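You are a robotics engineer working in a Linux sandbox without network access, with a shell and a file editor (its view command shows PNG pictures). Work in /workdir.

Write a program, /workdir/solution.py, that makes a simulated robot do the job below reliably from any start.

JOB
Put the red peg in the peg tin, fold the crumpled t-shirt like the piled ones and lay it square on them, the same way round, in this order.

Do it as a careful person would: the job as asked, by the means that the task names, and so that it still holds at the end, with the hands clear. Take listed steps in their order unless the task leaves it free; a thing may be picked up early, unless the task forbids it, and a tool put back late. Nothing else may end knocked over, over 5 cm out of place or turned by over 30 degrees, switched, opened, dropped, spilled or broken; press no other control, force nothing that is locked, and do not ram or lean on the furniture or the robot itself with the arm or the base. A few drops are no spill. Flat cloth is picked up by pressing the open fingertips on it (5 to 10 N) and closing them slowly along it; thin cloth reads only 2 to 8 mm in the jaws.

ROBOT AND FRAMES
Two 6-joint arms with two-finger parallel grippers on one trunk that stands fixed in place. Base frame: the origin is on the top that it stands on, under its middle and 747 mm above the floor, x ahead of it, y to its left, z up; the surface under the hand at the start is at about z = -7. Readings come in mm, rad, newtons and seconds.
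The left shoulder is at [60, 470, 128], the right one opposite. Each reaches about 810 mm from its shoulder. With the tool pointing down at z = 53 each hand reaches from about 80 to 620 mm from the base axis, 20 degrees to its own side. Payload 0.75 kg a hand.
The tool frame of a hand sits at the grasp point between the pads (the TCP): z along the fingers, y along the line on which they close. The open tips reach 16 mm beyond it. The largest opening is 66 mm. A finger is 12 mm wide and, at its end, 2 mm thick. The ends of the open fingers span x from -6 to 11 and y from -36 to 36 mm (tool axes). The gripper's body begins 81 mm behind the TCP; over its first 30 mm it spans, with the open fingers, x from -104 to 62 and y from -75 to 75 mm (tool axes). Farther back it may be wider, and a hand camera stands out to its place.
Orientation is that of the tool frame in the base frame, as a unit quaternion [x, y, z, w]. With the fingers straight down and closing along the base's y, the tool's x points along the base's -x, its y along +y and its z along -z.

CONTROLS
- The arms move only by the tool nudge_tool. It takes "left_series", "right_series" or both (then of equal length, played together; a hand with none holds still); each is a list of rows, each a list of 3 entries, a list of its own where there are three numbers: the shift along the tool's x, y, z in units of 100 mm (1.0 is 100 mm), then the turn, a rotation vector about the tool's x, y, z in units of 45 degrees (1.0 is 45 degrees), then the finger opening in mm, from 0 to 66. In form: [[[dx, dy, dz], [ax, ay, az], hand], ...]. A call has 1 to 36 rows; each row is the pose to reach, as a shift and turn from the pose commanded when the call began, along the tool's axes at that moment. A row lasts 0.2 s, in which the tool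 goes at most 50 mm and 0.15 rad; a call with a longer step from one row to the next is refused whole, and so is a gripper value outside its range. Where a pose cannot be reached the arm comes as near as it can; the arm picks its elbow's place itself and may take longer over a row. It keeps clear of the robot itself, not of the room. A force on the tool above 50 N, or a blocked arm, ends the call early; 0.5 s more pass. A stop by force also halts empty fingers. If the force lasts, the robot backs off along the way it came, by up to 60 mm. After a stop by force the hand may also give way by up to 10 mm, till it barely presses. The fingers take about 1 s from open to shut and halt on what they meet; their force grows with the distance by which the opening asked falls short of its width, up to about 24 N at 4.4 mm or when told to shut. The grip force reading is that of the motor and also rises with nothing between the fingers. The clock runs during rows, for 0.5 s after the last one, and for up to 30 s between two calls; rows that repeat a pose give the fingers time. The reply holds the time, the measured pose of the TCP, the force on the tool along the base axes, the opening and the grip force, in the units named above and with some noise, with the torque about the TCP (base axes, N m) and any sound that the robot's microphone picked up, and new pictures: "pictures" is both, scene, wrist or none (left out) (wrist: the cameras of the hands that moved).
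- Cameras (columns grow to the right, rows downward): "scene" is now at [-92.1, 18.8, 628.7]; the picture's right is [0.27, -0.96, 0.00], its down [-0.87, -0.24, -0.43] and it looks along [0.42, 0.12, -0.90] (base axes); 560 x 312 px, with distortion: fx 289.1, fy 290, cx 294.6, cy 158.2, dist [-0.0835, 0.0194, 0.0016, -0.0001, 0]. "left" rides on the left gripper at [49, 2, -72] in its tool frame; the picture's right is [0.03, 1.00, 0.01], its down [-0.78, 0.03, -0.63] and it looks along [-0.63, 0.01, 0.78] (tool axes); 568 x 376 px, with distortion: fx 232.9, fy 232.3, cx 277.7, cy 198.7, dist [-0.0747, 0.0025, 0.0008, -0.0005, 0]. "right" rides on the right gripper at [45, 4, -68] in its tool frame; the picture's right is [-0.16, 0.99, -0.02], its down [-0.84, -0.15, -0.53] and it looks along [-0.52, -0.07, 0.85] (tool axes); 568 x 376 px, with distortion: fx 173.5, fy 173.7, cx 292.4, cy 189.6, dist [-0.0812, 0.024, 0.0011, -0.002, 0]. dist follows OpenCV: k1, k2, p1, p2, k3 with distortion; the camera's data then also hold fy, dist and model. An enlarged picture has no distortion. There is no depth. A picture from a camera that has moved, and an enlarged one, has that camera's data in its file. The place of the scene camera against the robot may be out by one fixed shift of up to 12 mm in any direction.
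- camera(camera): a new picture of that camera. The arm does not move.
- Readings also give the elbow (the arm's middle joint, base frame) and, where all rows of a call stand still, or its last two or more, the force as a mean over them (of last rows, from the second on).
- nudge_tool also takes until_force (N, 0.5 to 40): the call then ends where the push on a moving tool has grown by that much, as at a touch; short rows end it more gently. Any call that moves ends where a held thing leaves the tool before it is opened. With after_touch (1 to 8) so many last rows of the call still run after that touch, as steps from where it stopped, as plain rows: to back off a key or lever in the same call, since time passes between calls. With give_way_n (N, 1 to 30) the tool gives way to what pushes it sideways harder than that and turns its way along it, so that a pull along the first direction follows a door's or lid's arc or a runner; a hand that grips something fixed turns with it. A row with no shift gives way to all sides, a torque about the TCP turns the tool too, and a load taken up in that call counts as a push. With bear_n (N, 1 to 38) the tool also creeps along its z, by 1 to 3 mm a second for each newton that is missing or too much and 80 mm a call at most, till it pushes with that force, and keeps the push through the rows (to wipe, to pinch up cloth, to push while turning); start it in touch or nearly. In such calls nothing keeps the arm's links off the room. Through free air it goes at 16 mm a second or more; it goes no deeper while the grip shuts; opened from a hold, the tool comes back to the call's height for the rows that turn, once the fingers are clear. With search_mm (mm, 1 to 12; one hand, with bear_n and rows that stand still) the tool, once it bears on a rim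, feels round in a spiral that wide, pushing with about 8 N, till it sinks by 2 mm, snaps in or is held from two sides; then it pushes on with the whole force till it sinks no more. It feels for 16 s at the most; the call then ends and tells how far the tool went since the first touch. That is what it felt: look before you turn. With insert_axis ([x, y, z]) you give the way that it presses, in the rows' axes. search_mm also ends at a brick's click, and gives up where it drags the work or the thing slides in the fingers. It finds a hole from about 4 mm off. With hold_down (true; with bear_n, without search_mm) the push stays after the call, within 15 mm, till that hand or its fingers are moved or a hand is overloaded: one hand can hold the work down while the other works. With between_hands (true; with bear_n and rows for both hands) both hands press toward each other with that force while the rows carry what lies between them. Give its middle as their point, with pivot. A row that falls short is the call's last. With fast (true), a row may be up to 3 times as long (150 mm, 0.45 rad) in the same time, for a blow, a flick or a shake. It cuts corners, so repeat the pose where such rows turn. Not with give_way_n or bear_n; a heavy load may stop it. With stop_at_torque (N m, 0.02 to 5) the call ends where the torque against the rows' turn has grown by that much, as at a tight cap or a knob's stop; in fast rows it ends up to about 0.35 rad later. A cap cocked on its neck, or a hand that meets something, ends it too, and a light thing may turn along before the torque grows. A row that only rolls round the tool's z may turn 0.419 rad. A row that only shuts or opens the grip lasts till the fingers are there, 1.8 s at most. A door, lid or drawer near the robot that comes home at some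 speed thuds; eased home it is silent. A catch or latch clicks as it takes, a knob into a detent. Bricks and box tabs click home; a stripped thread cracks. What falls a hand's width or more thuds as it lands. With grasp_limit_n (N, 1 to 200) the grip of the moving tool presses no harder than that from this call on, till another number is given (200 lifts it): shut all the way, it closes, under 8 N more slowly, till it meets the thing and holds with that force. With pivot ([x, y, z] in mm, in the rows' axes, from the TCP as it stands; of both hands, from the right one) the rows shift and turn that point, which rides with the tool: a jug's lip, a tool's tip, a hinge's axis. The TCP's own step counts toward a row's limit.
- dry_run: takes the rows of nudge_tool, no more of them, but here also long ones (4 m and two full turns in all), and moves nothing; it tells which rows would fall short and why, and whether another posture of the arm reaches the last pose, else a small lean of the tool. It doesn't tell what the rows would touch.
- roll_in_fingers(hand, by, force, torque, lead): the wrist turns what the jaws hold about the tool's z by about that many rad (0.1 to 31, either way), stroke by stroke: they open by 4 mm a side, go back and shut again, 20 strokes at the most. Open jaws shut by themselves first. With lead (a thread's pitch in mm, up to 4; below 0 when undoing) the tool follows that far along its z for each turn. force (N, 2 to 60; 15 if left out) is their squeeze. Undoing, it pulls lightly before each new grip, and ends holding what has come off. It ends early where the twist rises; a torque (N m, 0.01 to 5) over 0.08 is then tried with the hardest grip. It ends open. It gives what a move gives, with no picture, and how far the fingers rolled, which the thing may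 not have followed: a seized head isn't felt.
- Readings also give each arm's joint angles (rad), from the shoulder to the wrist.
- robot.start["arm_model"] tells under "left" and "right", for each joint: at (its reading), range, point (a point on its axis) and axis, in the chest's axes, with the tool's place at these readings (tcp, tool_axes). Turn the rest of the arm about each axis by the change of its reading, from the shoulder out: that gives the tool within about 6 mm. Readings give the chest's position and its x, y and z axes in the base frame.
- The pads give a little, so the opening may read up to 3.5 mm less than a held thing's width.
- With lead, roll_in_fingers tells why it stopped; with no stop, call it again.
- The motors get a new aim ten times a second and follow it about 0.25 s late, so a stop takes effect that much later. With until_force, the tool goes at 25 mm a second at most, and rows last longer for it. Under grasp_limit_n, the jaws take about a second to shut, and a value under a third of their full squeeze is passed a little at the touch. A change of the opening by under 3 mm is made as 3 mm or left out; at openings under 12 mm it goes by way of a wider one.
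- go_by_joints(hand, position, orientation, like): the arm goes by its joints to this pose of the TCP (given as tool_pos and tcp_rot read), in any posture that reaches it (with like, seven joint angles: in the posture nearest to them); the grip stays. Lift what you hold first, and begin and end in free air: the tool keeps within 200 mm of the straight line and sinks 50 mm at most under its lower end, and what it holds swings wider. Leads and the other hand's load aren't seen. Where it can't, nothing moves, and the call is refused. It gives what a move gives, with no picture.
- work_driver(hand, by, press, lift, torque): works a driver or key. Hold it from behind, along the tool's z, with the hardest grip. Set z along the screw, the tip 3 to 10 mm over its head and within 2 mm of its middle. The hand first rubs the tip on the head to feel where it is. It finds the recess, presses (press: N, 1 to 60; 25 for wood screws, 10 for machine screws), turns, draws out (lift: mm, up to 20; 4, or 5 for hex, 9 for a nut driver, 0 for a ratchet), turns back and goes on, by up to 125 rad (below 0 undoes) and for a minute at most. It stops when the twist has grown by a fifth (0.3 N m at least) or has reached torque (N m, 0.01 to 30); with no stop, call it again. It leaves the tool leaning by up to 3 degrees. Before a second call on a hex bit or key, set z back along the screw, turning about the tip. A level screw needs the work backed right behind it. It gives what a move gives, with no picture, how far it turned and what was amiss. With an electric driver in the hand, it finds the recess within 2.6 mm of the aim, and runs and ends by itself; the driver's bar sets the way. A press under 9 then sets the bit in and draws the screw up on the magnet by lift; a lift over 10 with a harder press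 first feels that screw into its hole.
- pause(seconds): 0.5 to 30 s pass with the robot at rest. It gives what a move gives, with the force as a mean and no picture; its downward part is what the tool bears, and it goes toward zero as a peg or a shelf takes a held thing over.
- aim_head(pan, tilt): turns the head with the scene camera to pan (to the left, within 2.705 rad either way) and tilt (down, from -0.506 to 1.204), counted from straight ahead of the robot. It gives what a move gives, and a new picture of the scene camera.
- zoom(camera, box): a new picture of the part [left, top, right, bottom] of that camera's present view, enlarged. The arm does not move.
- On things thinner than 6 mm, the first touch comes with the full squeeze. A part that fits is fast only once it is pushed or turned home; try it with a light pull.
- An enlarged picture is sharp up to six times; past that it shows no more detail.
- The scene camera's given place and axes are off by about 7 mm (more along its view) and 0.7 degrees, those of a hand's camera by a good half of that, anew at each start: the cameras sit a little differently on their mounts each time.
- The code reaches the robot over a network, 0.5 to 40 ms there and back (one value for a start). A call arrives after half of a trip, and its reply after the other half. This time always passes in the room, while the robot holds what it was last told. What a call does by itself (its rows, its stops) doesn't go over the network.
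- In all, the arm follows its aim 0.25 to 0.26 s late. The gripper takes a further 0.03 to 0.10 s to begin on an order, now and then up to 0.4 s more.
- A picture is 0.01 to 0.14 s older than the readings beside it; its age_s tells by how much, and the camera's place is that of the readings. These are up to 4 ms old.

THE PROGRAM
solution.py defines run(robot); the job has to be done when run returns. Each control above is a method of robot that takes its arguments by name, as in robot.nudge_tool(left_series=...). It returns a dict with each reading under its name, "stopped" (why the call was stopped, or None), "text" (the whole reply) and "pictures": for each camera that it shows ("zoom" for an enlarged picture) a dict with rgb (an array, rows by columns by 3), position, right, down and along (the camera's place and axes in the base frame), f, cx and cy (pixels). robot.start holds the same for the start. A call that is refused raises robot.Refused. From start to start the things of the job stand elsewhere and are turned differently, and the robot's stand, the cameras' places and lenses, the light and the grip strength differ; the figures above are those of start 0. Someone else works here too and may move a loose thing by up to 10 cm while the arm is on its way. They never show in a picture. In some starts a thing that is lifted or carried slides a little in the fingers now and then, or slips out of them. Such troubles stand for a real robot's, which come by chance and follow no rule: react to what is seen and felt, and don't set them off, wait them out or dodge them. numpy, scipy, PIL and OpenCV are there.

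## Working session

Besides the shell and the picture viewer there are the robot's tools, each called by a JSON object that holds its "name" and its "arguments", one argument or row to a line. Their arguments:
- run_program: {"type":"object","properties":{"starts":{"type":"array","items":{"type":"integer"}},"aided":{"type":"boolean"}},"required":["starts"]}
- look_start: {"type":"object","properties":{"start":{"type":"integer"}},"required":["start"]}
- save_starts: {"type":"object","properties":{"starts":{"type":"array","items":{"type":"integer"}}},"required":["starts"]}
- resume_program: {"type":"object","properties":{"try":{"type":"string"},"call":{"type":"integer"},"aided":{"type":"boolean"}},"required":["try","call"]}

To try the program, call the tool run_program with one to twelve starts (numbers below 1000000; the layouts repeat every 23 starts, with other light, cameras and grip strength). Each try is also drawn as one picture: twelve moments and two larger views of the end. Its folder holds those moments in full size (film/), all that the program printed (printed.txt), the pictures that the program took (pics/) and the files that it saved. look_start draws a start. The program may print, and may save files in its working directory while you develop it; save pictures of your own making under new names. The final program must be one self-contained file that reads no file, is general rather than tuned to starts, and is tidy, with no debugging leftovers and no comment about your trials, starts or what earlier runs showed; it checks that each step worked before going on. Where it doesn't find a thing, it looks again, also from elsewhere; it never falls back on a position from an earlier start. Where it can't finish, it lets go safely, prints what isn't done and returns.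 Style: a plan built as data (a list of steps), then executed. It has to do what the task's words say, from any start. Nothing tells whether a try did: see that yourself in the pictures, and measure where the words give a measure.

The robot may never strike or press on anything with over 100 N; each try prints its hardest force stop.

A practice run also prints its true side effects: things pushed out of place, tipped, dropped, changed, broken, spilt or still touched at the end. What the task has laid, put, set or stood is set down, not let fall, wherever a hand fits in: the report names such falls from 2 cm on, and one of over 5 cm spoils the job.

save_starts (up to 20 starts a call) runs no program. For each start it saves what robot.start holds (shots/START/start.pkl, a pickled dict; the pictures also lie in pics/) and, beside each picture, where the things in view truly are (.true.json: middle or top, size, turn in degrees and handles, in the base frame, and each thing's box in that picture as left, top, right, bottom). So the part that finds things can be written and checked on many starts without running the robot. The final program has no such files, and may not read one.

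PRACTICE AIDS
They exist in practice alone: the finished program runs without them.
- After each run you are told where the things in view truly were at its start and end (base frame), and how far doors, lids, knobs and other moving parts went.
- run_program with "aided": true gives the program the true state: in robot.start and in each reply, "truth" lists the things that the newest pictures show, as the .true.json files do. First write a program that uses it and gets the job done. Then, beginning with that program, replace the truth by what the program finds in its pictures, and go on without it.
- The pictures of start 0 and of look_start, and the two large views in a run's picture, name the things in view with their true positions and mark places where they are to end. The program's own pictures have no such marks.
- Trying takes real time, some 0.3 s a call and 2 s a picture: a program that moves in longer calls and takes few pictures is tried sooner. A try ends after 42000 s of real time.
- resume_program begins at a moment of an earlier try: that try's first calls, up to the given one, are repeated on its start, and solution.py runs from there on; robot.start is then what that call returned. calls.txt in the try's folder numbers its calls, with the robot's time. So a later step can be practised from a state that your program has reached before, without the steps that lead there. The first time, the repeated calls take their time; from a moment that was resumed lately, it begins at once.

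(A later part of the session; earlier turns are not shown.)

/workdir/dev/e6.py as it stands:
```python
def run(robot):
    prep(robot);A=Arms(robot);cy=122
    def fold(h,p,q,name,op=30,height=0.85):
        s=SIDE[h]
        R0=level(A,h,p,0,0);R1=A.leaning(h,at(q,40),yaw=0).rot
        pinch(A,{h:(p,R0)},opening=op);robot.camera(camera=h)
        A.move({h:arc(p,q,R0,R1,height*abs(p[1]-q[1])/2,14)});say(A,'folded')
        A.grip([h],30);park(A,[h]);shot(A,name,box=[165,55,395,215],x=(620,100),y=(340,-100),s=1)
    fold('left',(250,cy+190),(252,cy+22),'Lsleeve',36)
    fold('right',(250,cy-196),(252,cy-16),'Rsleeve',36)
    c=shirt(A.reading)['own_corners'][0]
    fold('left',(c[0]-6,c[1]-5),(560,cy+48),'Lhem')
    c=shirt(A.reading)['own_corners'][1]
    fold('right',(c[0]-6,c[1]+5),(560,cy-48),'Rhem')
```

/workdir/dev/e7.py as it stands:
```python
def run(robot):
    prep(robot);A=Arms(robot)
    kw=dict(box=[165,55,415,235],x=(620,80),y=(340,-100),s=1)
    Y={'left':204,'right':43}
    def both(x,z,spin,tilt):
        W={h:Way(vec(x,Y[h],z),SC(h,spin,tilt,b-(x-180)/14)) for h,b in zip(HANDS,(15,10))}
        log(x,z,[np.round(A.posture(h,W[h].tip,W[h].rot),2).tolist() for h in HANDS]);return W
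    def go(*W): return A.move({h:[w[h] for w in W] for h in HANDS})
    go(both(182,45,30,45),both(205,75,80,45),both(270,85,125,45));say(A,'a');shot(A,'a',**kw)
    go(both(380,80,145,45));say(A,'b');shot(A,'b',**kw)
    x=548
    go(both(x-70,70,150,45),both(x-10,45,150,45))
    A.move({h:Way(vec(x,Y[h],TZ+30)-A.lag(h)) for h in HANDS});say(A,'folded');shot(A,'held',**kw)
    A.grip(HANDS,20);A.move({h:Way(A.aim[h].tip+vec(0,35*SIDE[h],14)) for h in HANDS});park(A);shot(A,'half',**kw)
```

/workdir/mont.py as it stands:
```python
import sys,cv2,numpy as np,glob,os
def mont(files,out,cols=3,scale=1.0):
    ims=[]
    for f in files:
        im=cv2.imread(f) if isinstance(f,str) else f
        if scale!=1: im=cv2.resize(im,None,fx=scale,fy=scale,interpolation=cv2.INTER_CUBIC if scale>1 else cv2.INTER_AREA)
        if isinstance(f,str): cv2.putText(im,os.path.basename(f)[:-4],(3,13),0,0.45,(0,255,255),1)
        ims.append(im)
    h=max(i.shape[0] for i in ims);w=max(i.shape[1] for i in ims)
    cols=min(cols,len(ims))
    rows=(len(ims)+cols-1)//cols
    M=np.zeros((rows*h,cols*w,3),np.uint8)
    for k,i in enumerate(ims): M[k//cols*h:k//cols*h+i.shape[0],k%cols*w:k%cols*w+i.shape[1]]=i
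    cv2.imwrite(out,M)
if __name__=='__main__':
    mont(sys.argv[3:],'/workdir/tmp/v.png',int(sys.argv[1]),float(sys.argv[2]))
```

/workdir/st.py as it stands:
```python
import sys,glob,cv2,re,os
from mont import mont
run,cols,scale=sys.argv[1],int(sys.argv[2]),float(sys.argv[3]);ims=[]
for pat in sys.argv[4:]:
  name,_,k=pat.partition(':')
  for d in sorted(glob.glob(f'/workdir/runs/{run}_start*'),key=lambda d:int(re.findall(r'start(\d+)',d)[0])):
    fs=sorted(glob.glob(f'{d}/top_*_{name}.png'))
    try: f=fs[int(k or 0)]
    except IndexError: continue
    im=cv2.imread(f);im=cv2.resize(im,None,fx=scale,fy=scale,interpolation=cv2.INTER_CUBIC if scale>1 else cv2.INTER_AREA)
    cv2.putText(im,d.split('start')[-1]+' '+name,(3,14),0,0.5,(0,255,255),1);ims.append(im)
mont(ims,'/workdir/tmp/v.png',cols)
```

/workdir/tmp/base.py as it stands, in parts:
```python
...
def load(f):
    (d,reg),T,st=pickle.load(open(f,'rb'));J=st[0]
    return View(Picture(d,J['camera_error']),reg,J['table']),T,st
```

View /workdir/tmp/v.png

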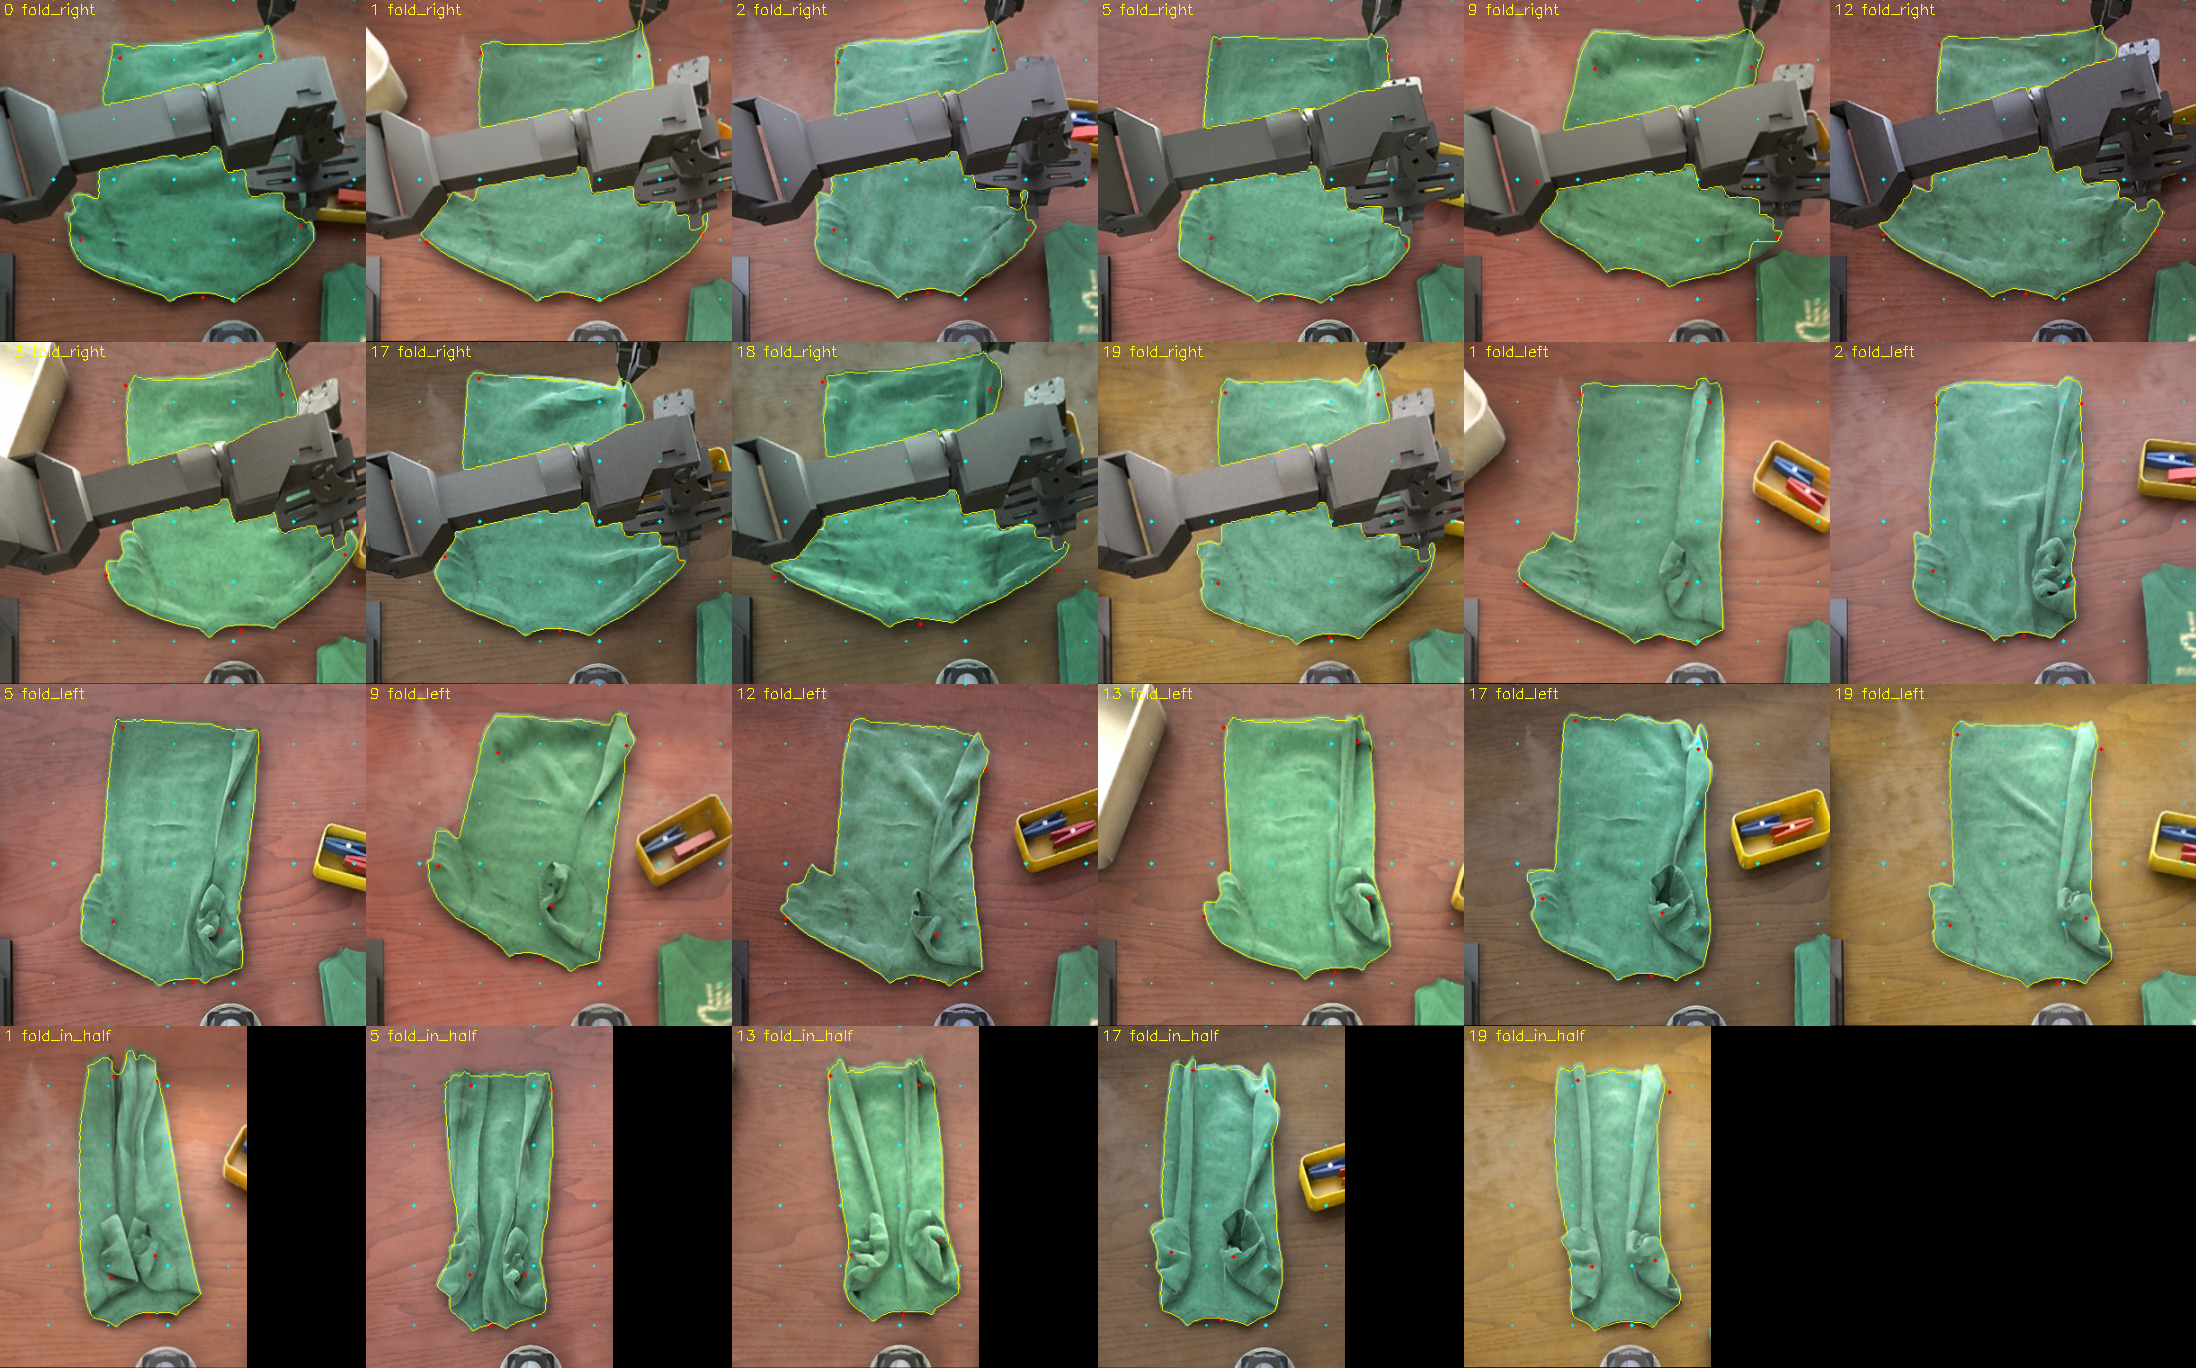

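```bash
cd /workdir; python3 st.py 039 6 1.2 fold_in_half:1 lay_on_pile:0 lay_on_pile:1 down laid final
```

```text
(no output)
```

View /workdir/tmp/v.png

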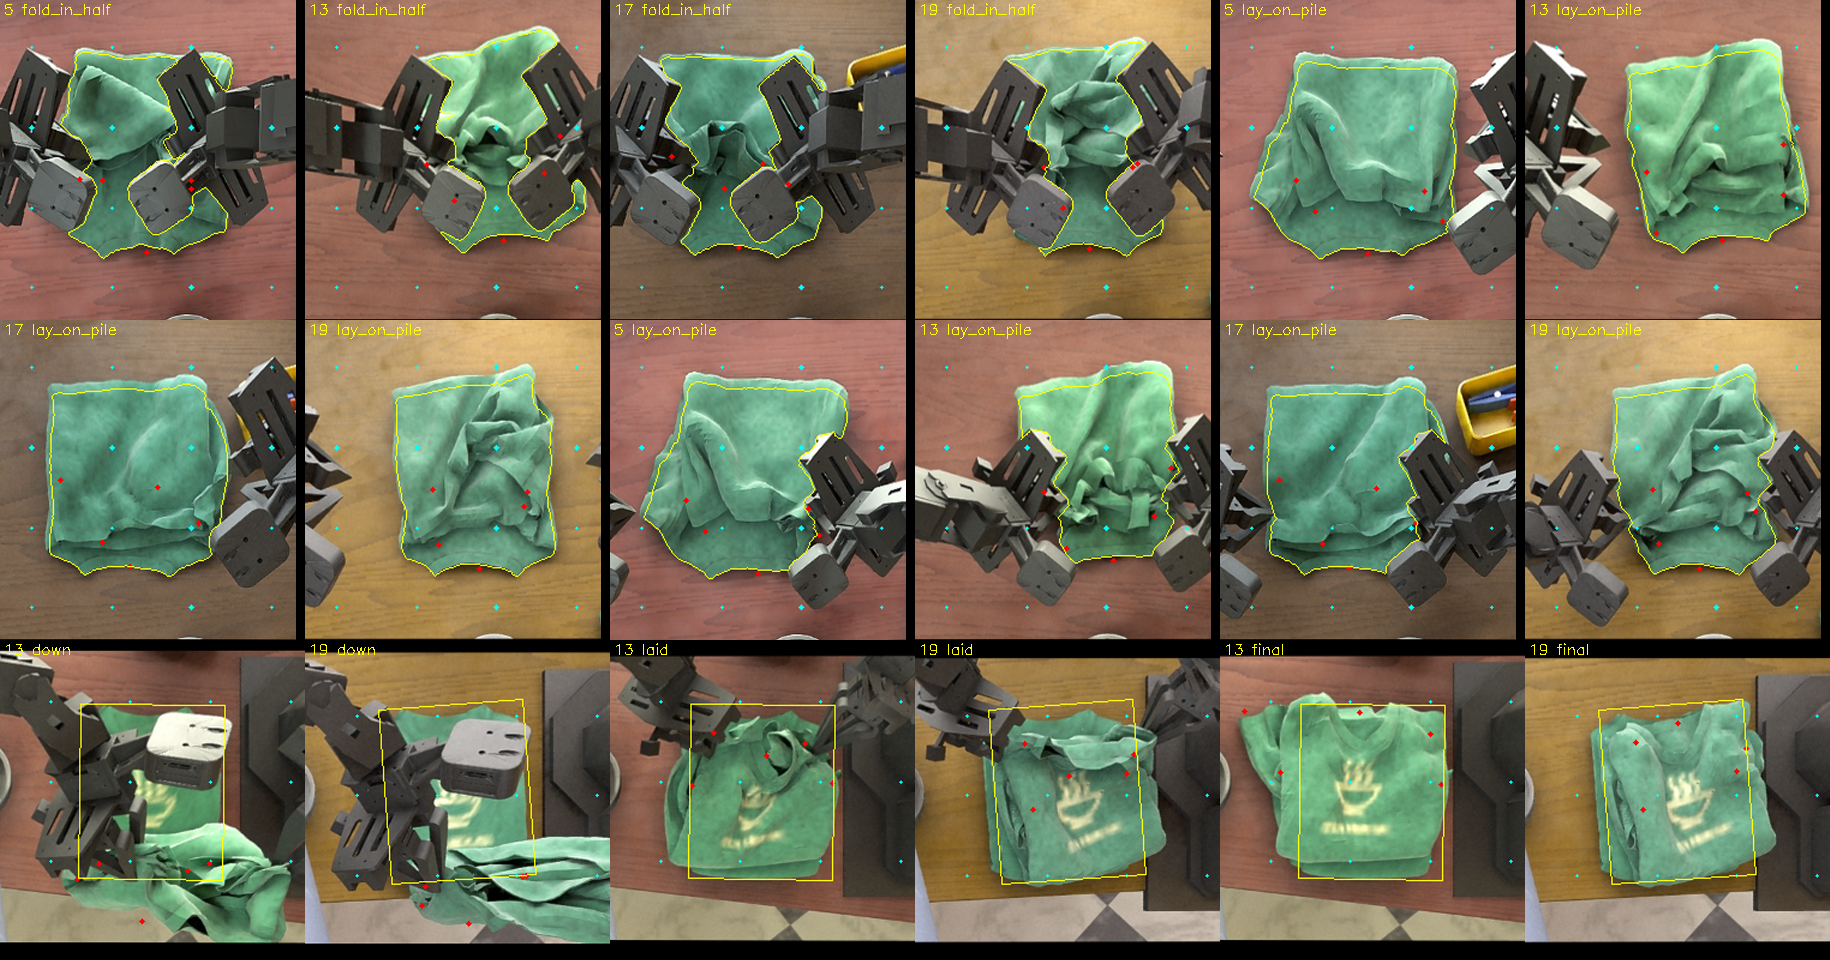

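View /workdir/runs/039_start19/film.png

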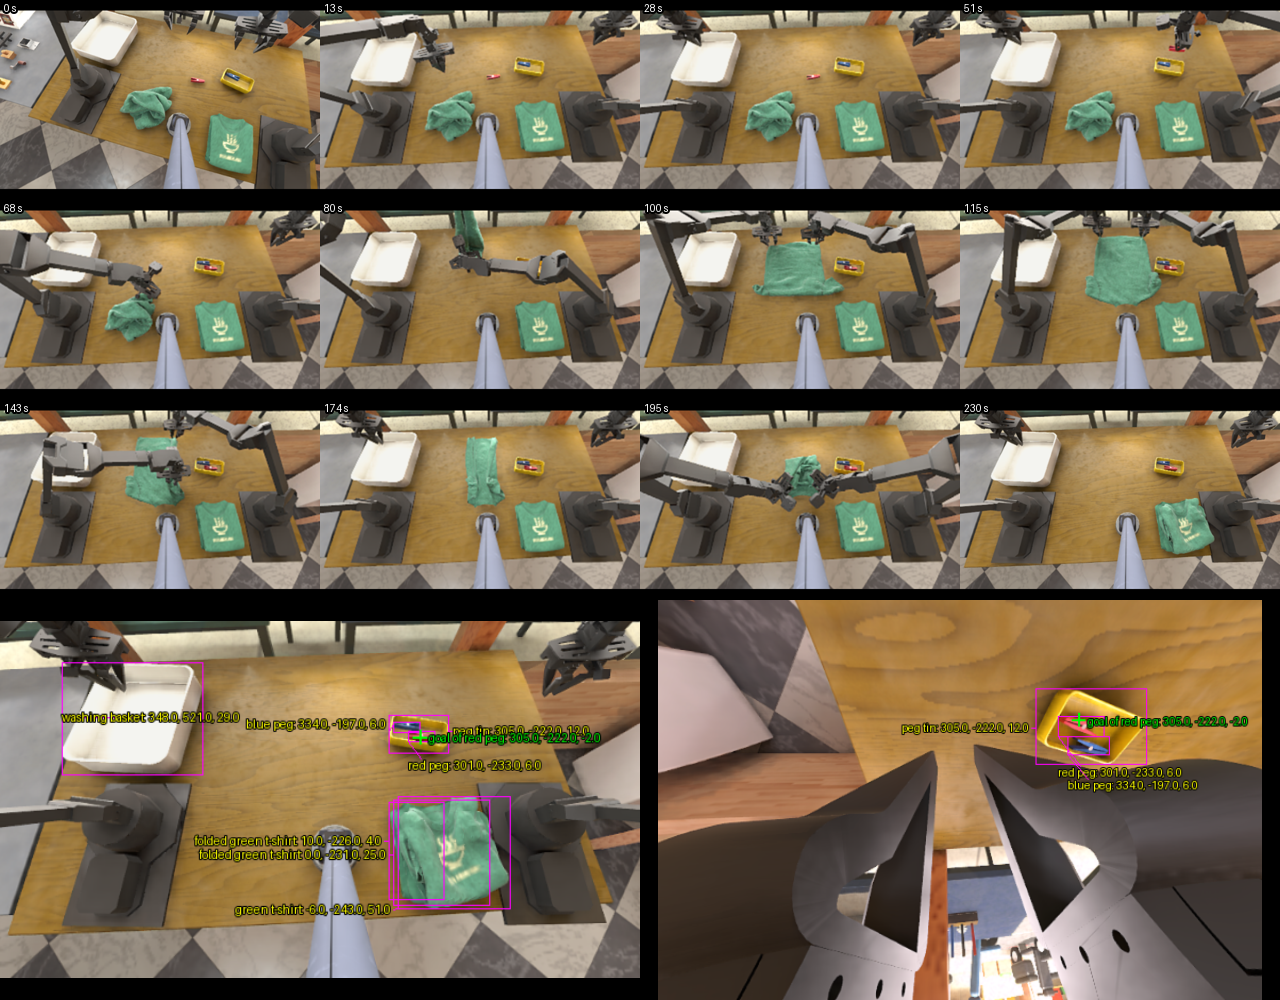

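```bash
cd /workdir
cat dev/e8.py; grep -n "def " dev/lib0.py; grep -n -A22 "def half" dev/lib0.py dev/e6.py dev/e7.py | head -80; for s in 1 5 13 17 19; do grep -E "shirt (fold_left|fold_in_half|lay_on_pile|final)" runs/039_start$s/log.txt | awk '{print $2, $(NF-1), $NF}' | tr '\n' ';'; echo; done; ls runs/030_start0 runs/022_start0
```

```text
def both(A,x,y,z,flip,l,r,a=0,w=73):
    v=direction(a+90)*w
    W={h:Way(at(vec(x,y)+SIDE[h]*v,z),FL(h,*s,flip)) for h,s in zip(HANDS,(l,r))}
    log(x,y,z,[np.round(A.posture(h,W[h].tip,W[h].rot),2).tolist() for h in HANDS]);return W
UPW=[(205,128,60,50,(-110,48),(100,48)),(225,128,160,75,(-110,52),(100,52)),(260,120,270,90,(-105,52),(100,52))]
OVER=[(230,-80,280,100,(-100,55),(115,45)),(130,-229,280,105,(-110,60),(135,30)),(-50,-229,275,100,(-130,62),(155,45),-3)]
DOWN=[(-80,-229,245,100,(-130,62),(155,48),-3),(-66,-230,215,110,(-130,62),(155,48),-3)]
LAY=[(-5,-234,175,130,(-125,58),(155,45),-3),(60,-237,120,150,(-120,52),(155,42),-3),(100,-240,70,165,(-115,48),(150,42),-3)]
def run(robot):
    prep(robot);A=Arms(robot)
    kw=dict(box=[165,55,415,235],x=(620,80),y=(340,-100),s=1)
    scoop(A,{'left':((182,224),FL('left',-95,42,46),vec(0,-1,0)),'right':((182,28),FL('right',100,45,25),vec(0,1,0))},62,22)
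    shot(A,'pinch',**kw)
    def go(L): W=[both(A,*a) for a in L];return A.move({h:[w[h] for w in W] for h in HANDS})
    go(UPW);say(A,'up');robot.camera(camera='scene')
    A.reading=robot.aim_head(pan=-0.8,tilt=1.2)
    go(OVER);say(A,'over');robot.camera(camera='scene')
    go(DOWN);say(A,'touchdown');robot.camera(camera='scene')
    go(LAY);say(A,'laid');robot.camera(camera='scene')
    A.grip(HANDS,24)
    A.move({h:[Way(A.aim[h].tip+vec(15,32*SIDE[h],10)),Way(A.aim[h].tip+vec(150,32*SIDE[h],100))] for h in HANDS});say(A,'off')
    robot.camera(camera='scene');shot(A,'pile',box=[200,80,440,240],x=(230,-130),y=(-80,-400),s=0.7)
7:def V(*a): return np.array(a,float)
8:def unit(v): v=np.asarray(v,float); return v/np.linalg.norm(v)
9:def pointing(yaw=0,lean=0,toward=0):
13:def azim(h,p): return np.degrees(np.arctan2(p[1]-SH[h][1],p[0]-SH[h][0]))
14:def project(p,P):
21:def joints(h,p,R,a=305.9,b=300.,c=199.7):
30:def inplane(h,p,lean=None,spin=0):
37:    def __init__(s,robot,state=None):
44:    def pos(s,h): return V(*s.last[h+'_tool_pos'])
45:    def rot(s,h): return Rot.from_quat(s.last[h+'_tcp_rot'])
46:    def sync(s,h): s.cmd[h]=(s.pos(h),s.rot(h))
47:    def call(s,name,**k):
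52:    def shirt(s):
55:    def say(s,msg=''):
61:    def move(s,speed=200,hold=0,turn=0.14,**k):
80:    def play(s,path,**k):
98:    def pinch(s,h,p,rot,opening=40,force=7,above=40):
104:    def pic(s,box=None,cam='scene'):
107:def top(p,z=-5,x=(650,-150),y=(450,-400),s=1.25,name=None,pts=()):
116:def shot(b,name,box=[110,40,470,241]):
120:def qpinch(b,targets,opening=36,depth=10,above=50):
128:def park(b):
fold_left 0.72 36.0;fold_in_half 0.45 40.0;
fold_left 0.68 36.0;fold_in_half 0.46 35.0;fold_in_half 0.34 69.0;lay_on_pile 0.35 39.0;lay_on_pile 0.33 44.0;
fold_left 0.71 42.0;fold_in_half 0.49 51.0;fold_in_half 0.31 75.0;lay_on_pile 0.3 52.0;lay_on_pile 0.27 55.0;final 0.29 84.0;
fold_left 0.71 50.0;fold_in_half 0.54 50.0;fold_in_half 0.31 73.0;lay_on_pile 0.31 44.0;lay_on_pile 0.3 54.0;
fold_left 0.68 39.0;fold_in_half 0.47 39.0;fold_in_half 0.3 70.0;lay_on_pile 0.29 40.0;lay_on_pile 0.28 35.0;final 0.26 79.0;
runs/022_start0:
calls.txt
film
film.png
log.txt
pics
printed.txt
solution.py
top_01_held.png
top_02_half.png

runs/030_start0:
calls.txt
film
film.png
log.txt
pics
printed.txt
solution.py
top_01_pinch.png
top_02_pile.png
```

```bash
cd /workdir; tail -22 runs/022_start0/solution.py; cat runs/022_start0/log.txt | cut -c1-250 | tail -20; python3 mont.py 4 1 runs/022_start0/top_*.png runs/030_start0/top_*.png runs/033_start0/top_*.png
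```

```text
def _key(r): return '/workdir/aims/%.0f_%.0f_%.0f_%.0f.pkl'%(r['t']*10,r['left_tool_pos'][0]//4,r['right_tool_pos'][0]//4,r['right_tool_pos'][2]//4)
def play(self,rows,**o):
    ok=_play(self,rows,**o)
    pickle.dump(({h:tuple(w) for h,w in self.aim.items()},self.reading['left_tool_pos'],self.reading['right_tool_pos']),open(_key(self.reading),'wb'));return ok
def init(self,robot):
    _init(self,robot)
    import glob
    r=robot.start
    for f in glob.glob('/workdir/aims/%.0f_*'%(r['t']*10))+glob.glob('/workdir/aims/%.0f_*'%(r['t']*10-5)):
        a,l,q=pickle.load(open(f,'rb'))
        if np.abs(np.array(l)-r['left_tool_pos']).max()+np.abs(np.array(q)-r['right_tool_pos']).max()<2: self.aim={h:Way(*w) for h,w in a.items()};log('aim restored')
Arms.play,Arms.__init__=play,init
def run(robot):
    prep(robot);A=Arms(robot)
    kw=dict(box=[165,55,415,235],x=(620,80),y=(340,-100),s=1)
    P={'left':(574,206),'right':(572,52)};Q={'left':(190,208),'right':(190,46)}
    R0={h:A.leaning(h,at(P[h],60)).rot for h in HANDS}
    R1={'left':EP('left',20,5),'right':EP('right',20,35)}
    pinch(A,{h:(P[h],R0[h]) for h in HANDS},opening=36)
    A.move({h:arc(P[h],Q[h],R0[h],R1[h],175,40,n=8) for h in HANDS})
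    A.move({h:Way(at(Q[h],TZ+20)-A.lag(h)) for h in HANDS});say(A,'folded');shot(A,'held',**kw)
    A.grip(HANDS,24);park(A);shot(A,'half',**kw)
t=126.5 real=16 hover []
    l [575.2 208.3   4.9] lag[ 3.8  5.3 -0.1] o35.5/0.0 r [573.   50.5   5.3] lag[-0.6 -5.7  0.3] o36.2/0.1
     shirt [[573, 181, 11], [562, 94, 11], [278, 92, 4], [235, 180, 14], [153, 134, -5]] 0.56 26.0
t=131.8 real=61 touch ['stopped in row 3 (right hand): the force on the tool changed by as much as was asked; the ']
    l [576.3 207.1  -4.2] lag[ 5.2  4.8 -0.2] o35.5/0.0 r [576.5  52.7   5.9] lag[ 2.8 -3.4 -0.3] o36.2/0.1
     shirt [[574, 178, 2], [564, 99, 9], [279, 92, 4], [235, 180, 14], [153, 134, -5]] 0.56 26.0
t=133.1 real=74 shut []
    l [574.6 203.8  -3.9] lag[3.6 1.5 0.1] o3.6/23.9 r [574.5  54.8   5.8] lag[ 0.9 -1.3 -0.5] o2.4/24.1
     shirt [[580, 189, 0], [574, 103, 8], [285, 91, 4], [240, 178, 14], [158, 132, -5]] 0.55 25.0
t=137.5 real=115 folded []
    l [192.1 208.   12.9] lag[ 8.9 -1.  -0.1] o3.6/24.2 r [191.7  46.4  13.6] lag[ 7.3 -0.3  3.8] o2.4/23.9
     shirt [[177, 201, 14], [151, 62, 7], [283, 90, 5], [240, 177, 13], [158, 132, -5]] 0.3 25.0
t=142.8 real=142 park []
    l [277.  541.9 245.2] lag[-3.   1.9 -4.8] o23.8/0.1 r [ 293.3 -422.9  243.4] lag[-6.7 -2.9 -6.6] o24.5/0.1
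     shirt [[150, 211, 10], [147, 65, -5], [284, 89, 4], [241, 177, 13], [158, 131, -5]] 0.3 32.0
```

View /workdir/tmp/v.png

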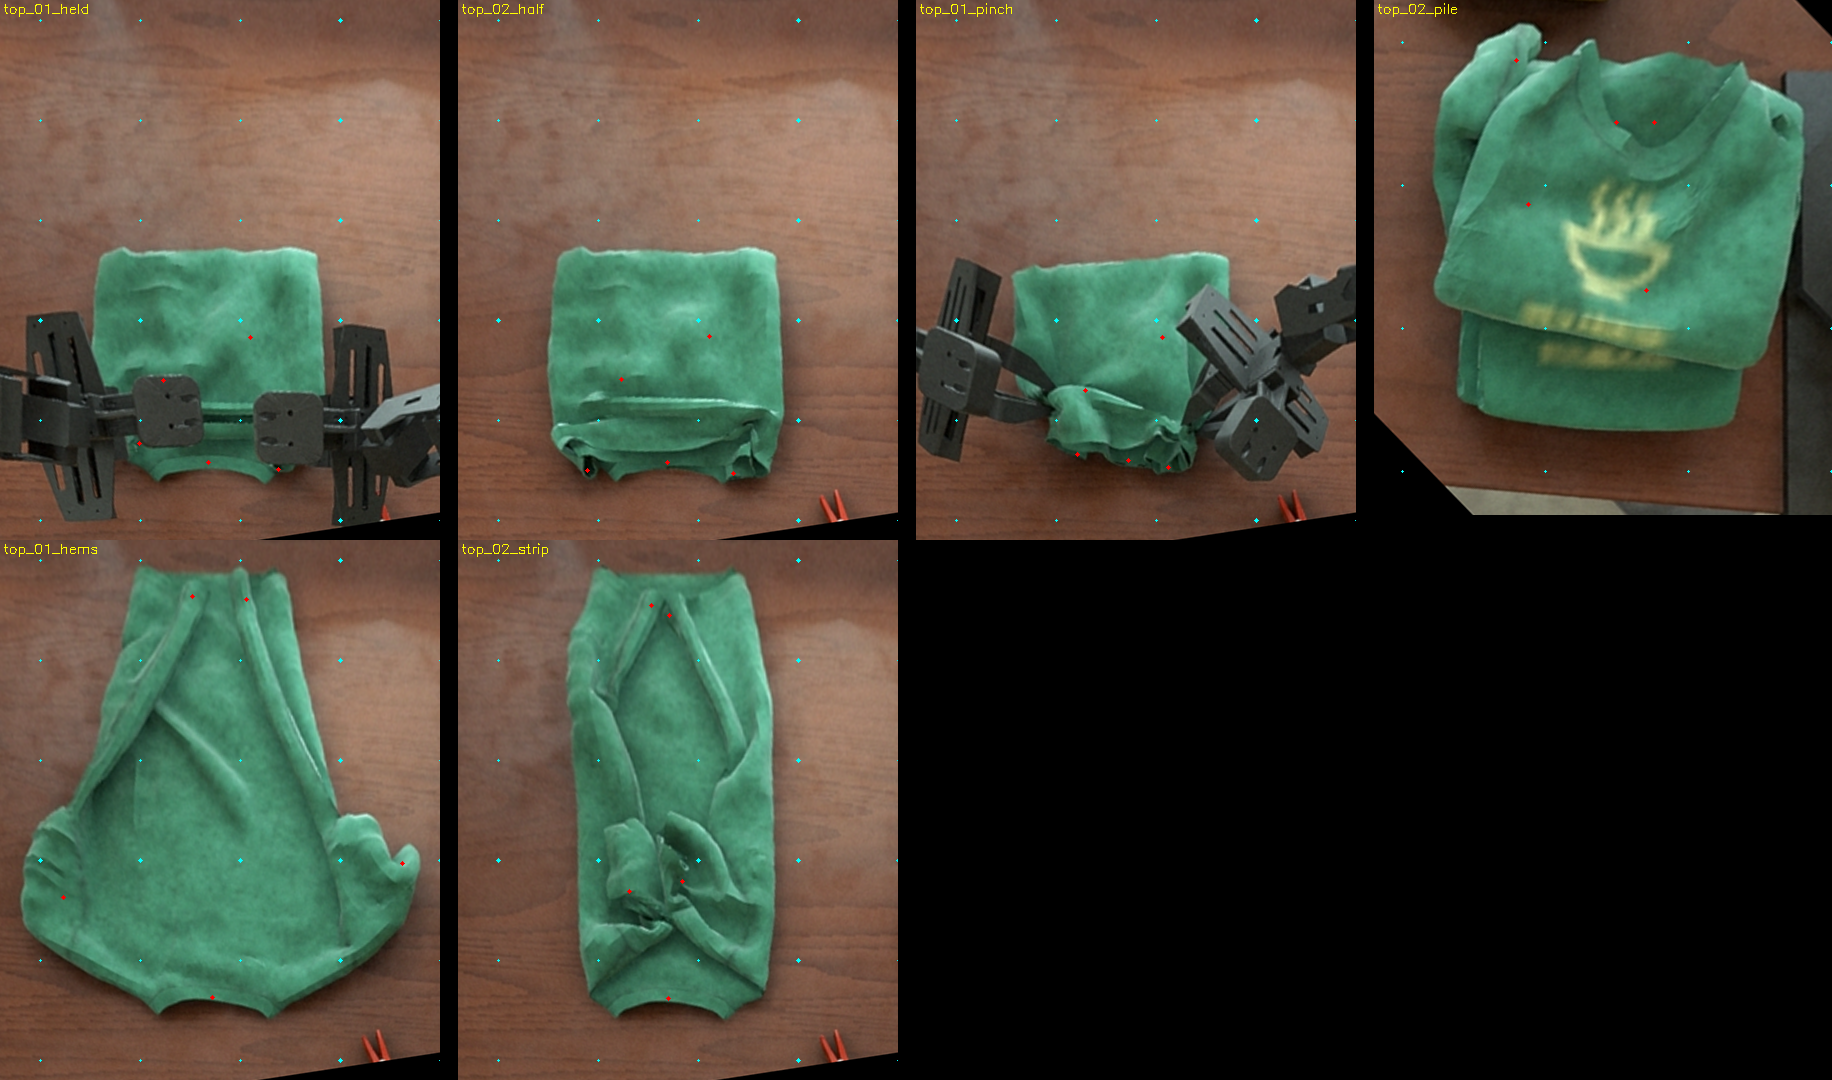

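```bash
cd /workdir; cat tmp/base.py; cat > moved.py <<'E'
import sys,glob,pickle,re,numpy as np
exec(open('/workdir/tmp/base.py').read())
for d in sorted(glob.glob(f'/workdir/runs/{sys.argv[1]}_start*'),key=lambda d:int(re.findall(r'start(\d+)',d)[0])):
    last={};out=[]
    for f in sorted(glob.glob(d+'/k_*.pkl')):
        T=pickle.load(open(f,'rb'))[1]
        for n,t in T.items():
            if n.startswith(('peg tin','folded','wash')):
                c=np.array(t['centre'][:2])
                if n in last and np.linalg.norm(c-last[n])>3: out.append(f"{f.split('/')[-1][2:-4]}:{n[:7]}{(c-last[n]).astype(int).tolist()}")
                last[n]=c
    if out: print(d.split('/')[-1],out)
E
python3 moved.py 039; sed -n '/plan_lane: /,/== lay_by_hem/p' runs/039_start12/log.txt | cut -c1-150;  sed -n '/lay_by_sleeves: /,$p' runs/039_start8/log.txt | cut -c1-250; for s in 0 1 2 5 9 12 13 17 18 19; do grep -A4 "^hem" runs/039_start$s/log.txt | tail -2 | cut -d' ' -f4- | tr '\n' ' ';  grep -A7 "^hem" runs/039_start$s/log.txt | tail -3 | grep -o ' o[0-9.]*' | tr '\n' ' '; echo; done
```

```text
import sys,glob,pickle,os,json
sys.path[:0]=['/workdir']
import mont
for f in sorted(glob.glob('/workdir/src/*.py')): exec(compile(open(f).read(),f,'exec'))
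np.set_printoptions(precision=1,suppress=True,linewidth=200)
def load(f):
    (d,reg),T,st=pickle.load(open(f,'rb'));J=st[0]
    return View(Picture(d,J['camera_error']),reg,J['table']),T,st
039_start1 ['05_fold_right:peg tin[2, -10]']
039_start2 ['05_fold_right:folded [2, 10]']
039_start12 ['05_fold_right:peg tin[10, -35]']
039_start18 ['05_fold_right:peg tin[7, -20]']
== plan_lane: resume at call 52 t=66.2 real=61
   shirt take_sleeves [[151, 166, 0], [125, 227, 0], [108, 265, 4], [191, 93, 0], [149, 288, 0]] 0.24 72.0
#54 t=69.1 pinch>hover l[215  87  25] o39.9 F[ 1 -2  3] 
#55 t=69.8 pinch>hover l[211  91   9] o39.9 F[1 0 4] 
#56 t=71.8 pinch>bear l[211  89   5] o39.9 F[ 1 -2  9] 
#57 t=73.1 pinch>grip l[207  88   5] o3.1 F[ 1 -1  6] 
#58 t=78.4 take_sleeves>carry l[500 109 333] o2.8 F[-2  0  2] 
   shirt take_sleeves [[530, 140, 50], [417, 26, 0], [333, 139, 0], [496, 112, 325], [514, 149, 118]] 0.21 352.0
tips [Tip(point=array([317. , 151.4]), outward=array([-1. , -0.2]), angle=np.float64(79.22963369676143)), Tip(point=array([380. ,  68.6]), outward=arr
#60 t=82.2 pinch>hover r[342 160  29] o39.5 F[1 4 4] 
#61 t=83.0 pinch>hover r[340 156   8] o39.5 F[2 4 4] 
#62 t=84.9 pinch>bear r[342 158   5] o39.5 F[1 4 8] 
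#63 t=86.8 pinch>grip r[344 158   5] o5.2 F[0 1 6] 
== take_sleeves: resume at call 64 t=87.9 real=352
#65 t=93.0 lay_by_sleeves>carry l[193 331  49] o2.4 F[ 5 -4  0] r[192 -60  43] o4.9 F[ 4 12 -1] 
#66 t=94.6 lay_by_sleeves>grip l[192 331  49] o39.5 F[-1 -1 -1] r[192 -61  42] o39.9 F[ 0 -4 -1] 
#67 t=97.7 lay_by_sleeves>park l[299 438 188] o39.5 F[-6  1 -6] r[ 298 -436  181] o39.9 F[-6  1 -4] 
== lay_by_sleeves: resume at call 68 t=98.8 real=531
   shirt lay_by_hem [[443, 283, 2], [408, -14, 7], [145, -57, 3], [170, 396, 0], [235, 167, 3]] 0.69 33.0
hem {'left': array([456., 278.]), 'right': array([432., -10.])} 288.99826989101507
#70 t=102.0 pinch>hover l[442 257  23] o39.5 F[2 0 3] r[418  14  25] o37.1 F[2 2 3] 
#71 t=102.9 pinch>hover l[441 258  10] o38.5 F[3 0 3] r[418  13   9] o37.1 F[2 3 3] 
#72 t=104.8 pinch>bear l[443 257   2] o36.8 F[ 1  1 10] 
#73 t=106.8 pinch>bear r[420  15   4] o37.1 F[2 5 8] 
#74 t=112.3 pinch>grip l[443 255   2] o3.5 F[ 2 -1  9] r[421  16   3] o4.5 F[2 4 8] 
#75 t=116.3 lay_by_hem>carry l[ 70 266 473] o3.1 F[ 0 -4  7] r[ 71  10 469] o4.5 F[ 1 13 11] 
#76 t=120.2 lay_by_hem>carry l[515 259   9] o3.1 F[-12   3   0] r[515   8  11] o4.2 F[-14 -13   0] 
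== lay_by_hem: resume at call 77 t=121.3 real=835
== lay_by_sleeves: resume at call 69 t=98.3 real=526
   shirt lay_by_hem [[428, 222, 6], [474, -62, 1], [201, -193, 3], [148, 231, -6], [180, -15, -4]] 0.75 36.0
hem {'left': array([442.5, 233. ]), 'right': array([501. , -65.5])} 304.1784016001136
#71 t=101.6 pinch>hover l[439 206  16] o39.5 F[2 0 4] r[489 -40  18] o37.0 F[2 1 3] 
#72 t=102.4 pinch>hover l[434 208   3] o39.5 F[1 0 3] r[484 -45  -2] o37.0 F[11 11  3] 
#73 t=104.4 pinch>bear l[434 207  -5] o36.5 F[-1  1  9] 
#74 t=106.3 pinch>bear r[485 -43  -2] o36.7 F[6 7 8] 
#75 t=111.9 pinch>grip l[435 205  -5] o7.6 F[ 2 -2  9] r[482 -38  -1] o0.0 F[ 8 11  7] 
TROUBLE lay_by_hem the right hand has no hold
== trouble: resume at call 76 t=112.9 real=710
l[448 284  -5] o37.4 F[ 1  0 10]  r[480  36  -4] o36.7 F[3 4 9]   o2.9  o4.3  o2.6  o1.9  o2.6  o1.7 
l[435 206   1] o37.1 F[ 1  0 10]  r[439 -32   2] o37.6 F[5 7 9]   o1.8  o3.2  o1.8  o3.1  o1.8  o3.1 
l[471 233   1] o36.8 F[-1  1 10]  r[479  -7   1] o37.1 F[5 6 8]   o1.9  o2.6  o1.9  o2.2  o1.9  o2.2 
l[441 239  -5] o37.2 F[ 0 -1 10]  r[478  -9  -1] o37.6 F[3 4 8]   o1.9  o2.7  o1.9  o2.5  o1.9  o2.5 
l[404 281   3] o37.1 F[ 0  0 10]  r[444  35   3] o36.7 F[2 2 8]   o4.7  o4.3  o3.9  o3.9  o3.9  o3.5 
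l[443 257   2] o36.8 F[ 1  1 10]  r[420  15   4] o37.1 F[2 5 8]   o3.5  o4.5  o3.1  o4.5  o3.1  o4.2 
l[464 176   2] o37.0 F[2 1 9]  r[461 -83  -1] o37.0 F[ 7  7 10]   o4.6  o3.3  o4.3  o3.0  o4.3  o2.3 
l[455 287   0] o37.4 F[0 0 9]  r[466  55  11] o37.0 F[ -8 -11   9]   o3.7  o3.3  o3.3  o3.3  o3.0  o3.0 
l[403 271  -6] o37.0 F[0 0 8]  r[434  34  -5] o37.0 F[2 7 9]   o3.0  o6.3  o3.0  o1.7  o2.6  o1.7 
l[461 210  -3] o36.4 F[ 4 -3 10]  r[483 -39  -2] o37.0 F[1 1 8]   o6.2  o5.1  o2.3  o2.6  o2.3  o2.6 
```

```bash
cd /workdir; ls runs/01[0-6]_start*/top_* runs/031*/top_* | tr '\n' ' '; python3 mont.py 6 0.5 $(ls runs/01[0-5]_start*/top_* | tail -12)
```

```text
runs/010_start0/top_005_laid.png runs/011_start0/top_012_laid.png runs/015_start0/top_01_held.png runs/015_start0/top_02_laid.png runs/016_start0/top_01_sleevelay.png runs/016_start0/top_02_laid.png runs/031_start0/top_01_pinch.png runs/031_start0/top_02_up.png runs/031_start0/top_03_spread.png 
```

View /workdir/tmp/v.png

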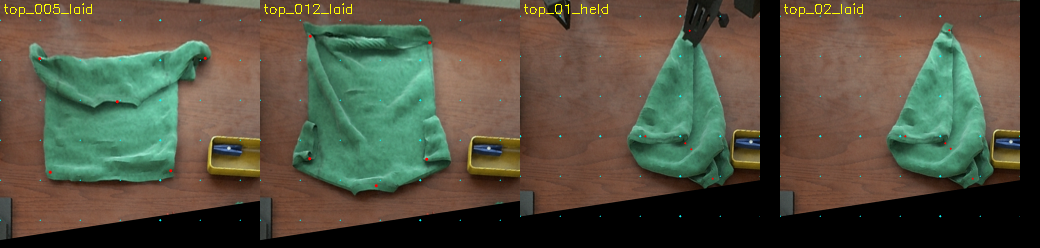

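```bash
cd /workdir; cat dev/e9.py; python3 mont.py 3 1 runs/031_start0/top_*
```

```text
def bear(A,h,shifts,n=4):
    a=A.aim[h];z=A.tip(h)[2]
    A.play([{h:a._replace(tip=a.tip+s)} for s in shifts],bear_n=n,insert_axis=a.rot.inv().apply(-UP).tolist())
    A.aim[h]=A.aim[h]._replace(tip=at(A.aim[h].tip,A.tip(h)[2]-5))
    log(A.reading[h+'_contact_force']);say(A,'bear')
def run(robot):
    prep(robot);A=Arms(robot)
    T={'left':((150,192),EP('left',45,0),vec(1,0,0)),'right':((195,18),pointing(0,45,90),vec(0,1,0))}
    A.move({h:[Way(at(xy,TZ+90),R,56),Way(at(xy,TZ+50))] for h,(xy,R,d) in T.items()})
    A.move({h:Way(at(np.array(xy)-A.lag(h)[:2],TZ+36)) for h,(xy,R,d) in T.items()});say(A,'hover')
    for h in HANDS:
        d=T[h][2]
        bear(A,h,[0*d]*8);robot.camera(camera=h)
        bear(A,h,[d*6*i for i in range(1,6)]);robot.camera(camera=h)
        bear(A,h,[d*6*i for i in range(1,6)]);robot.camera(camera=h)
        A.grip([h],0);robot.camera(camera=h);say(A,'shut')
    A.move({h:Way(A.aim[h].tip+vec(30,0,110)) for h in HANDS});say(A,'up')
    robot.zoom(camera='scene',box=[165,85,415,235])
```

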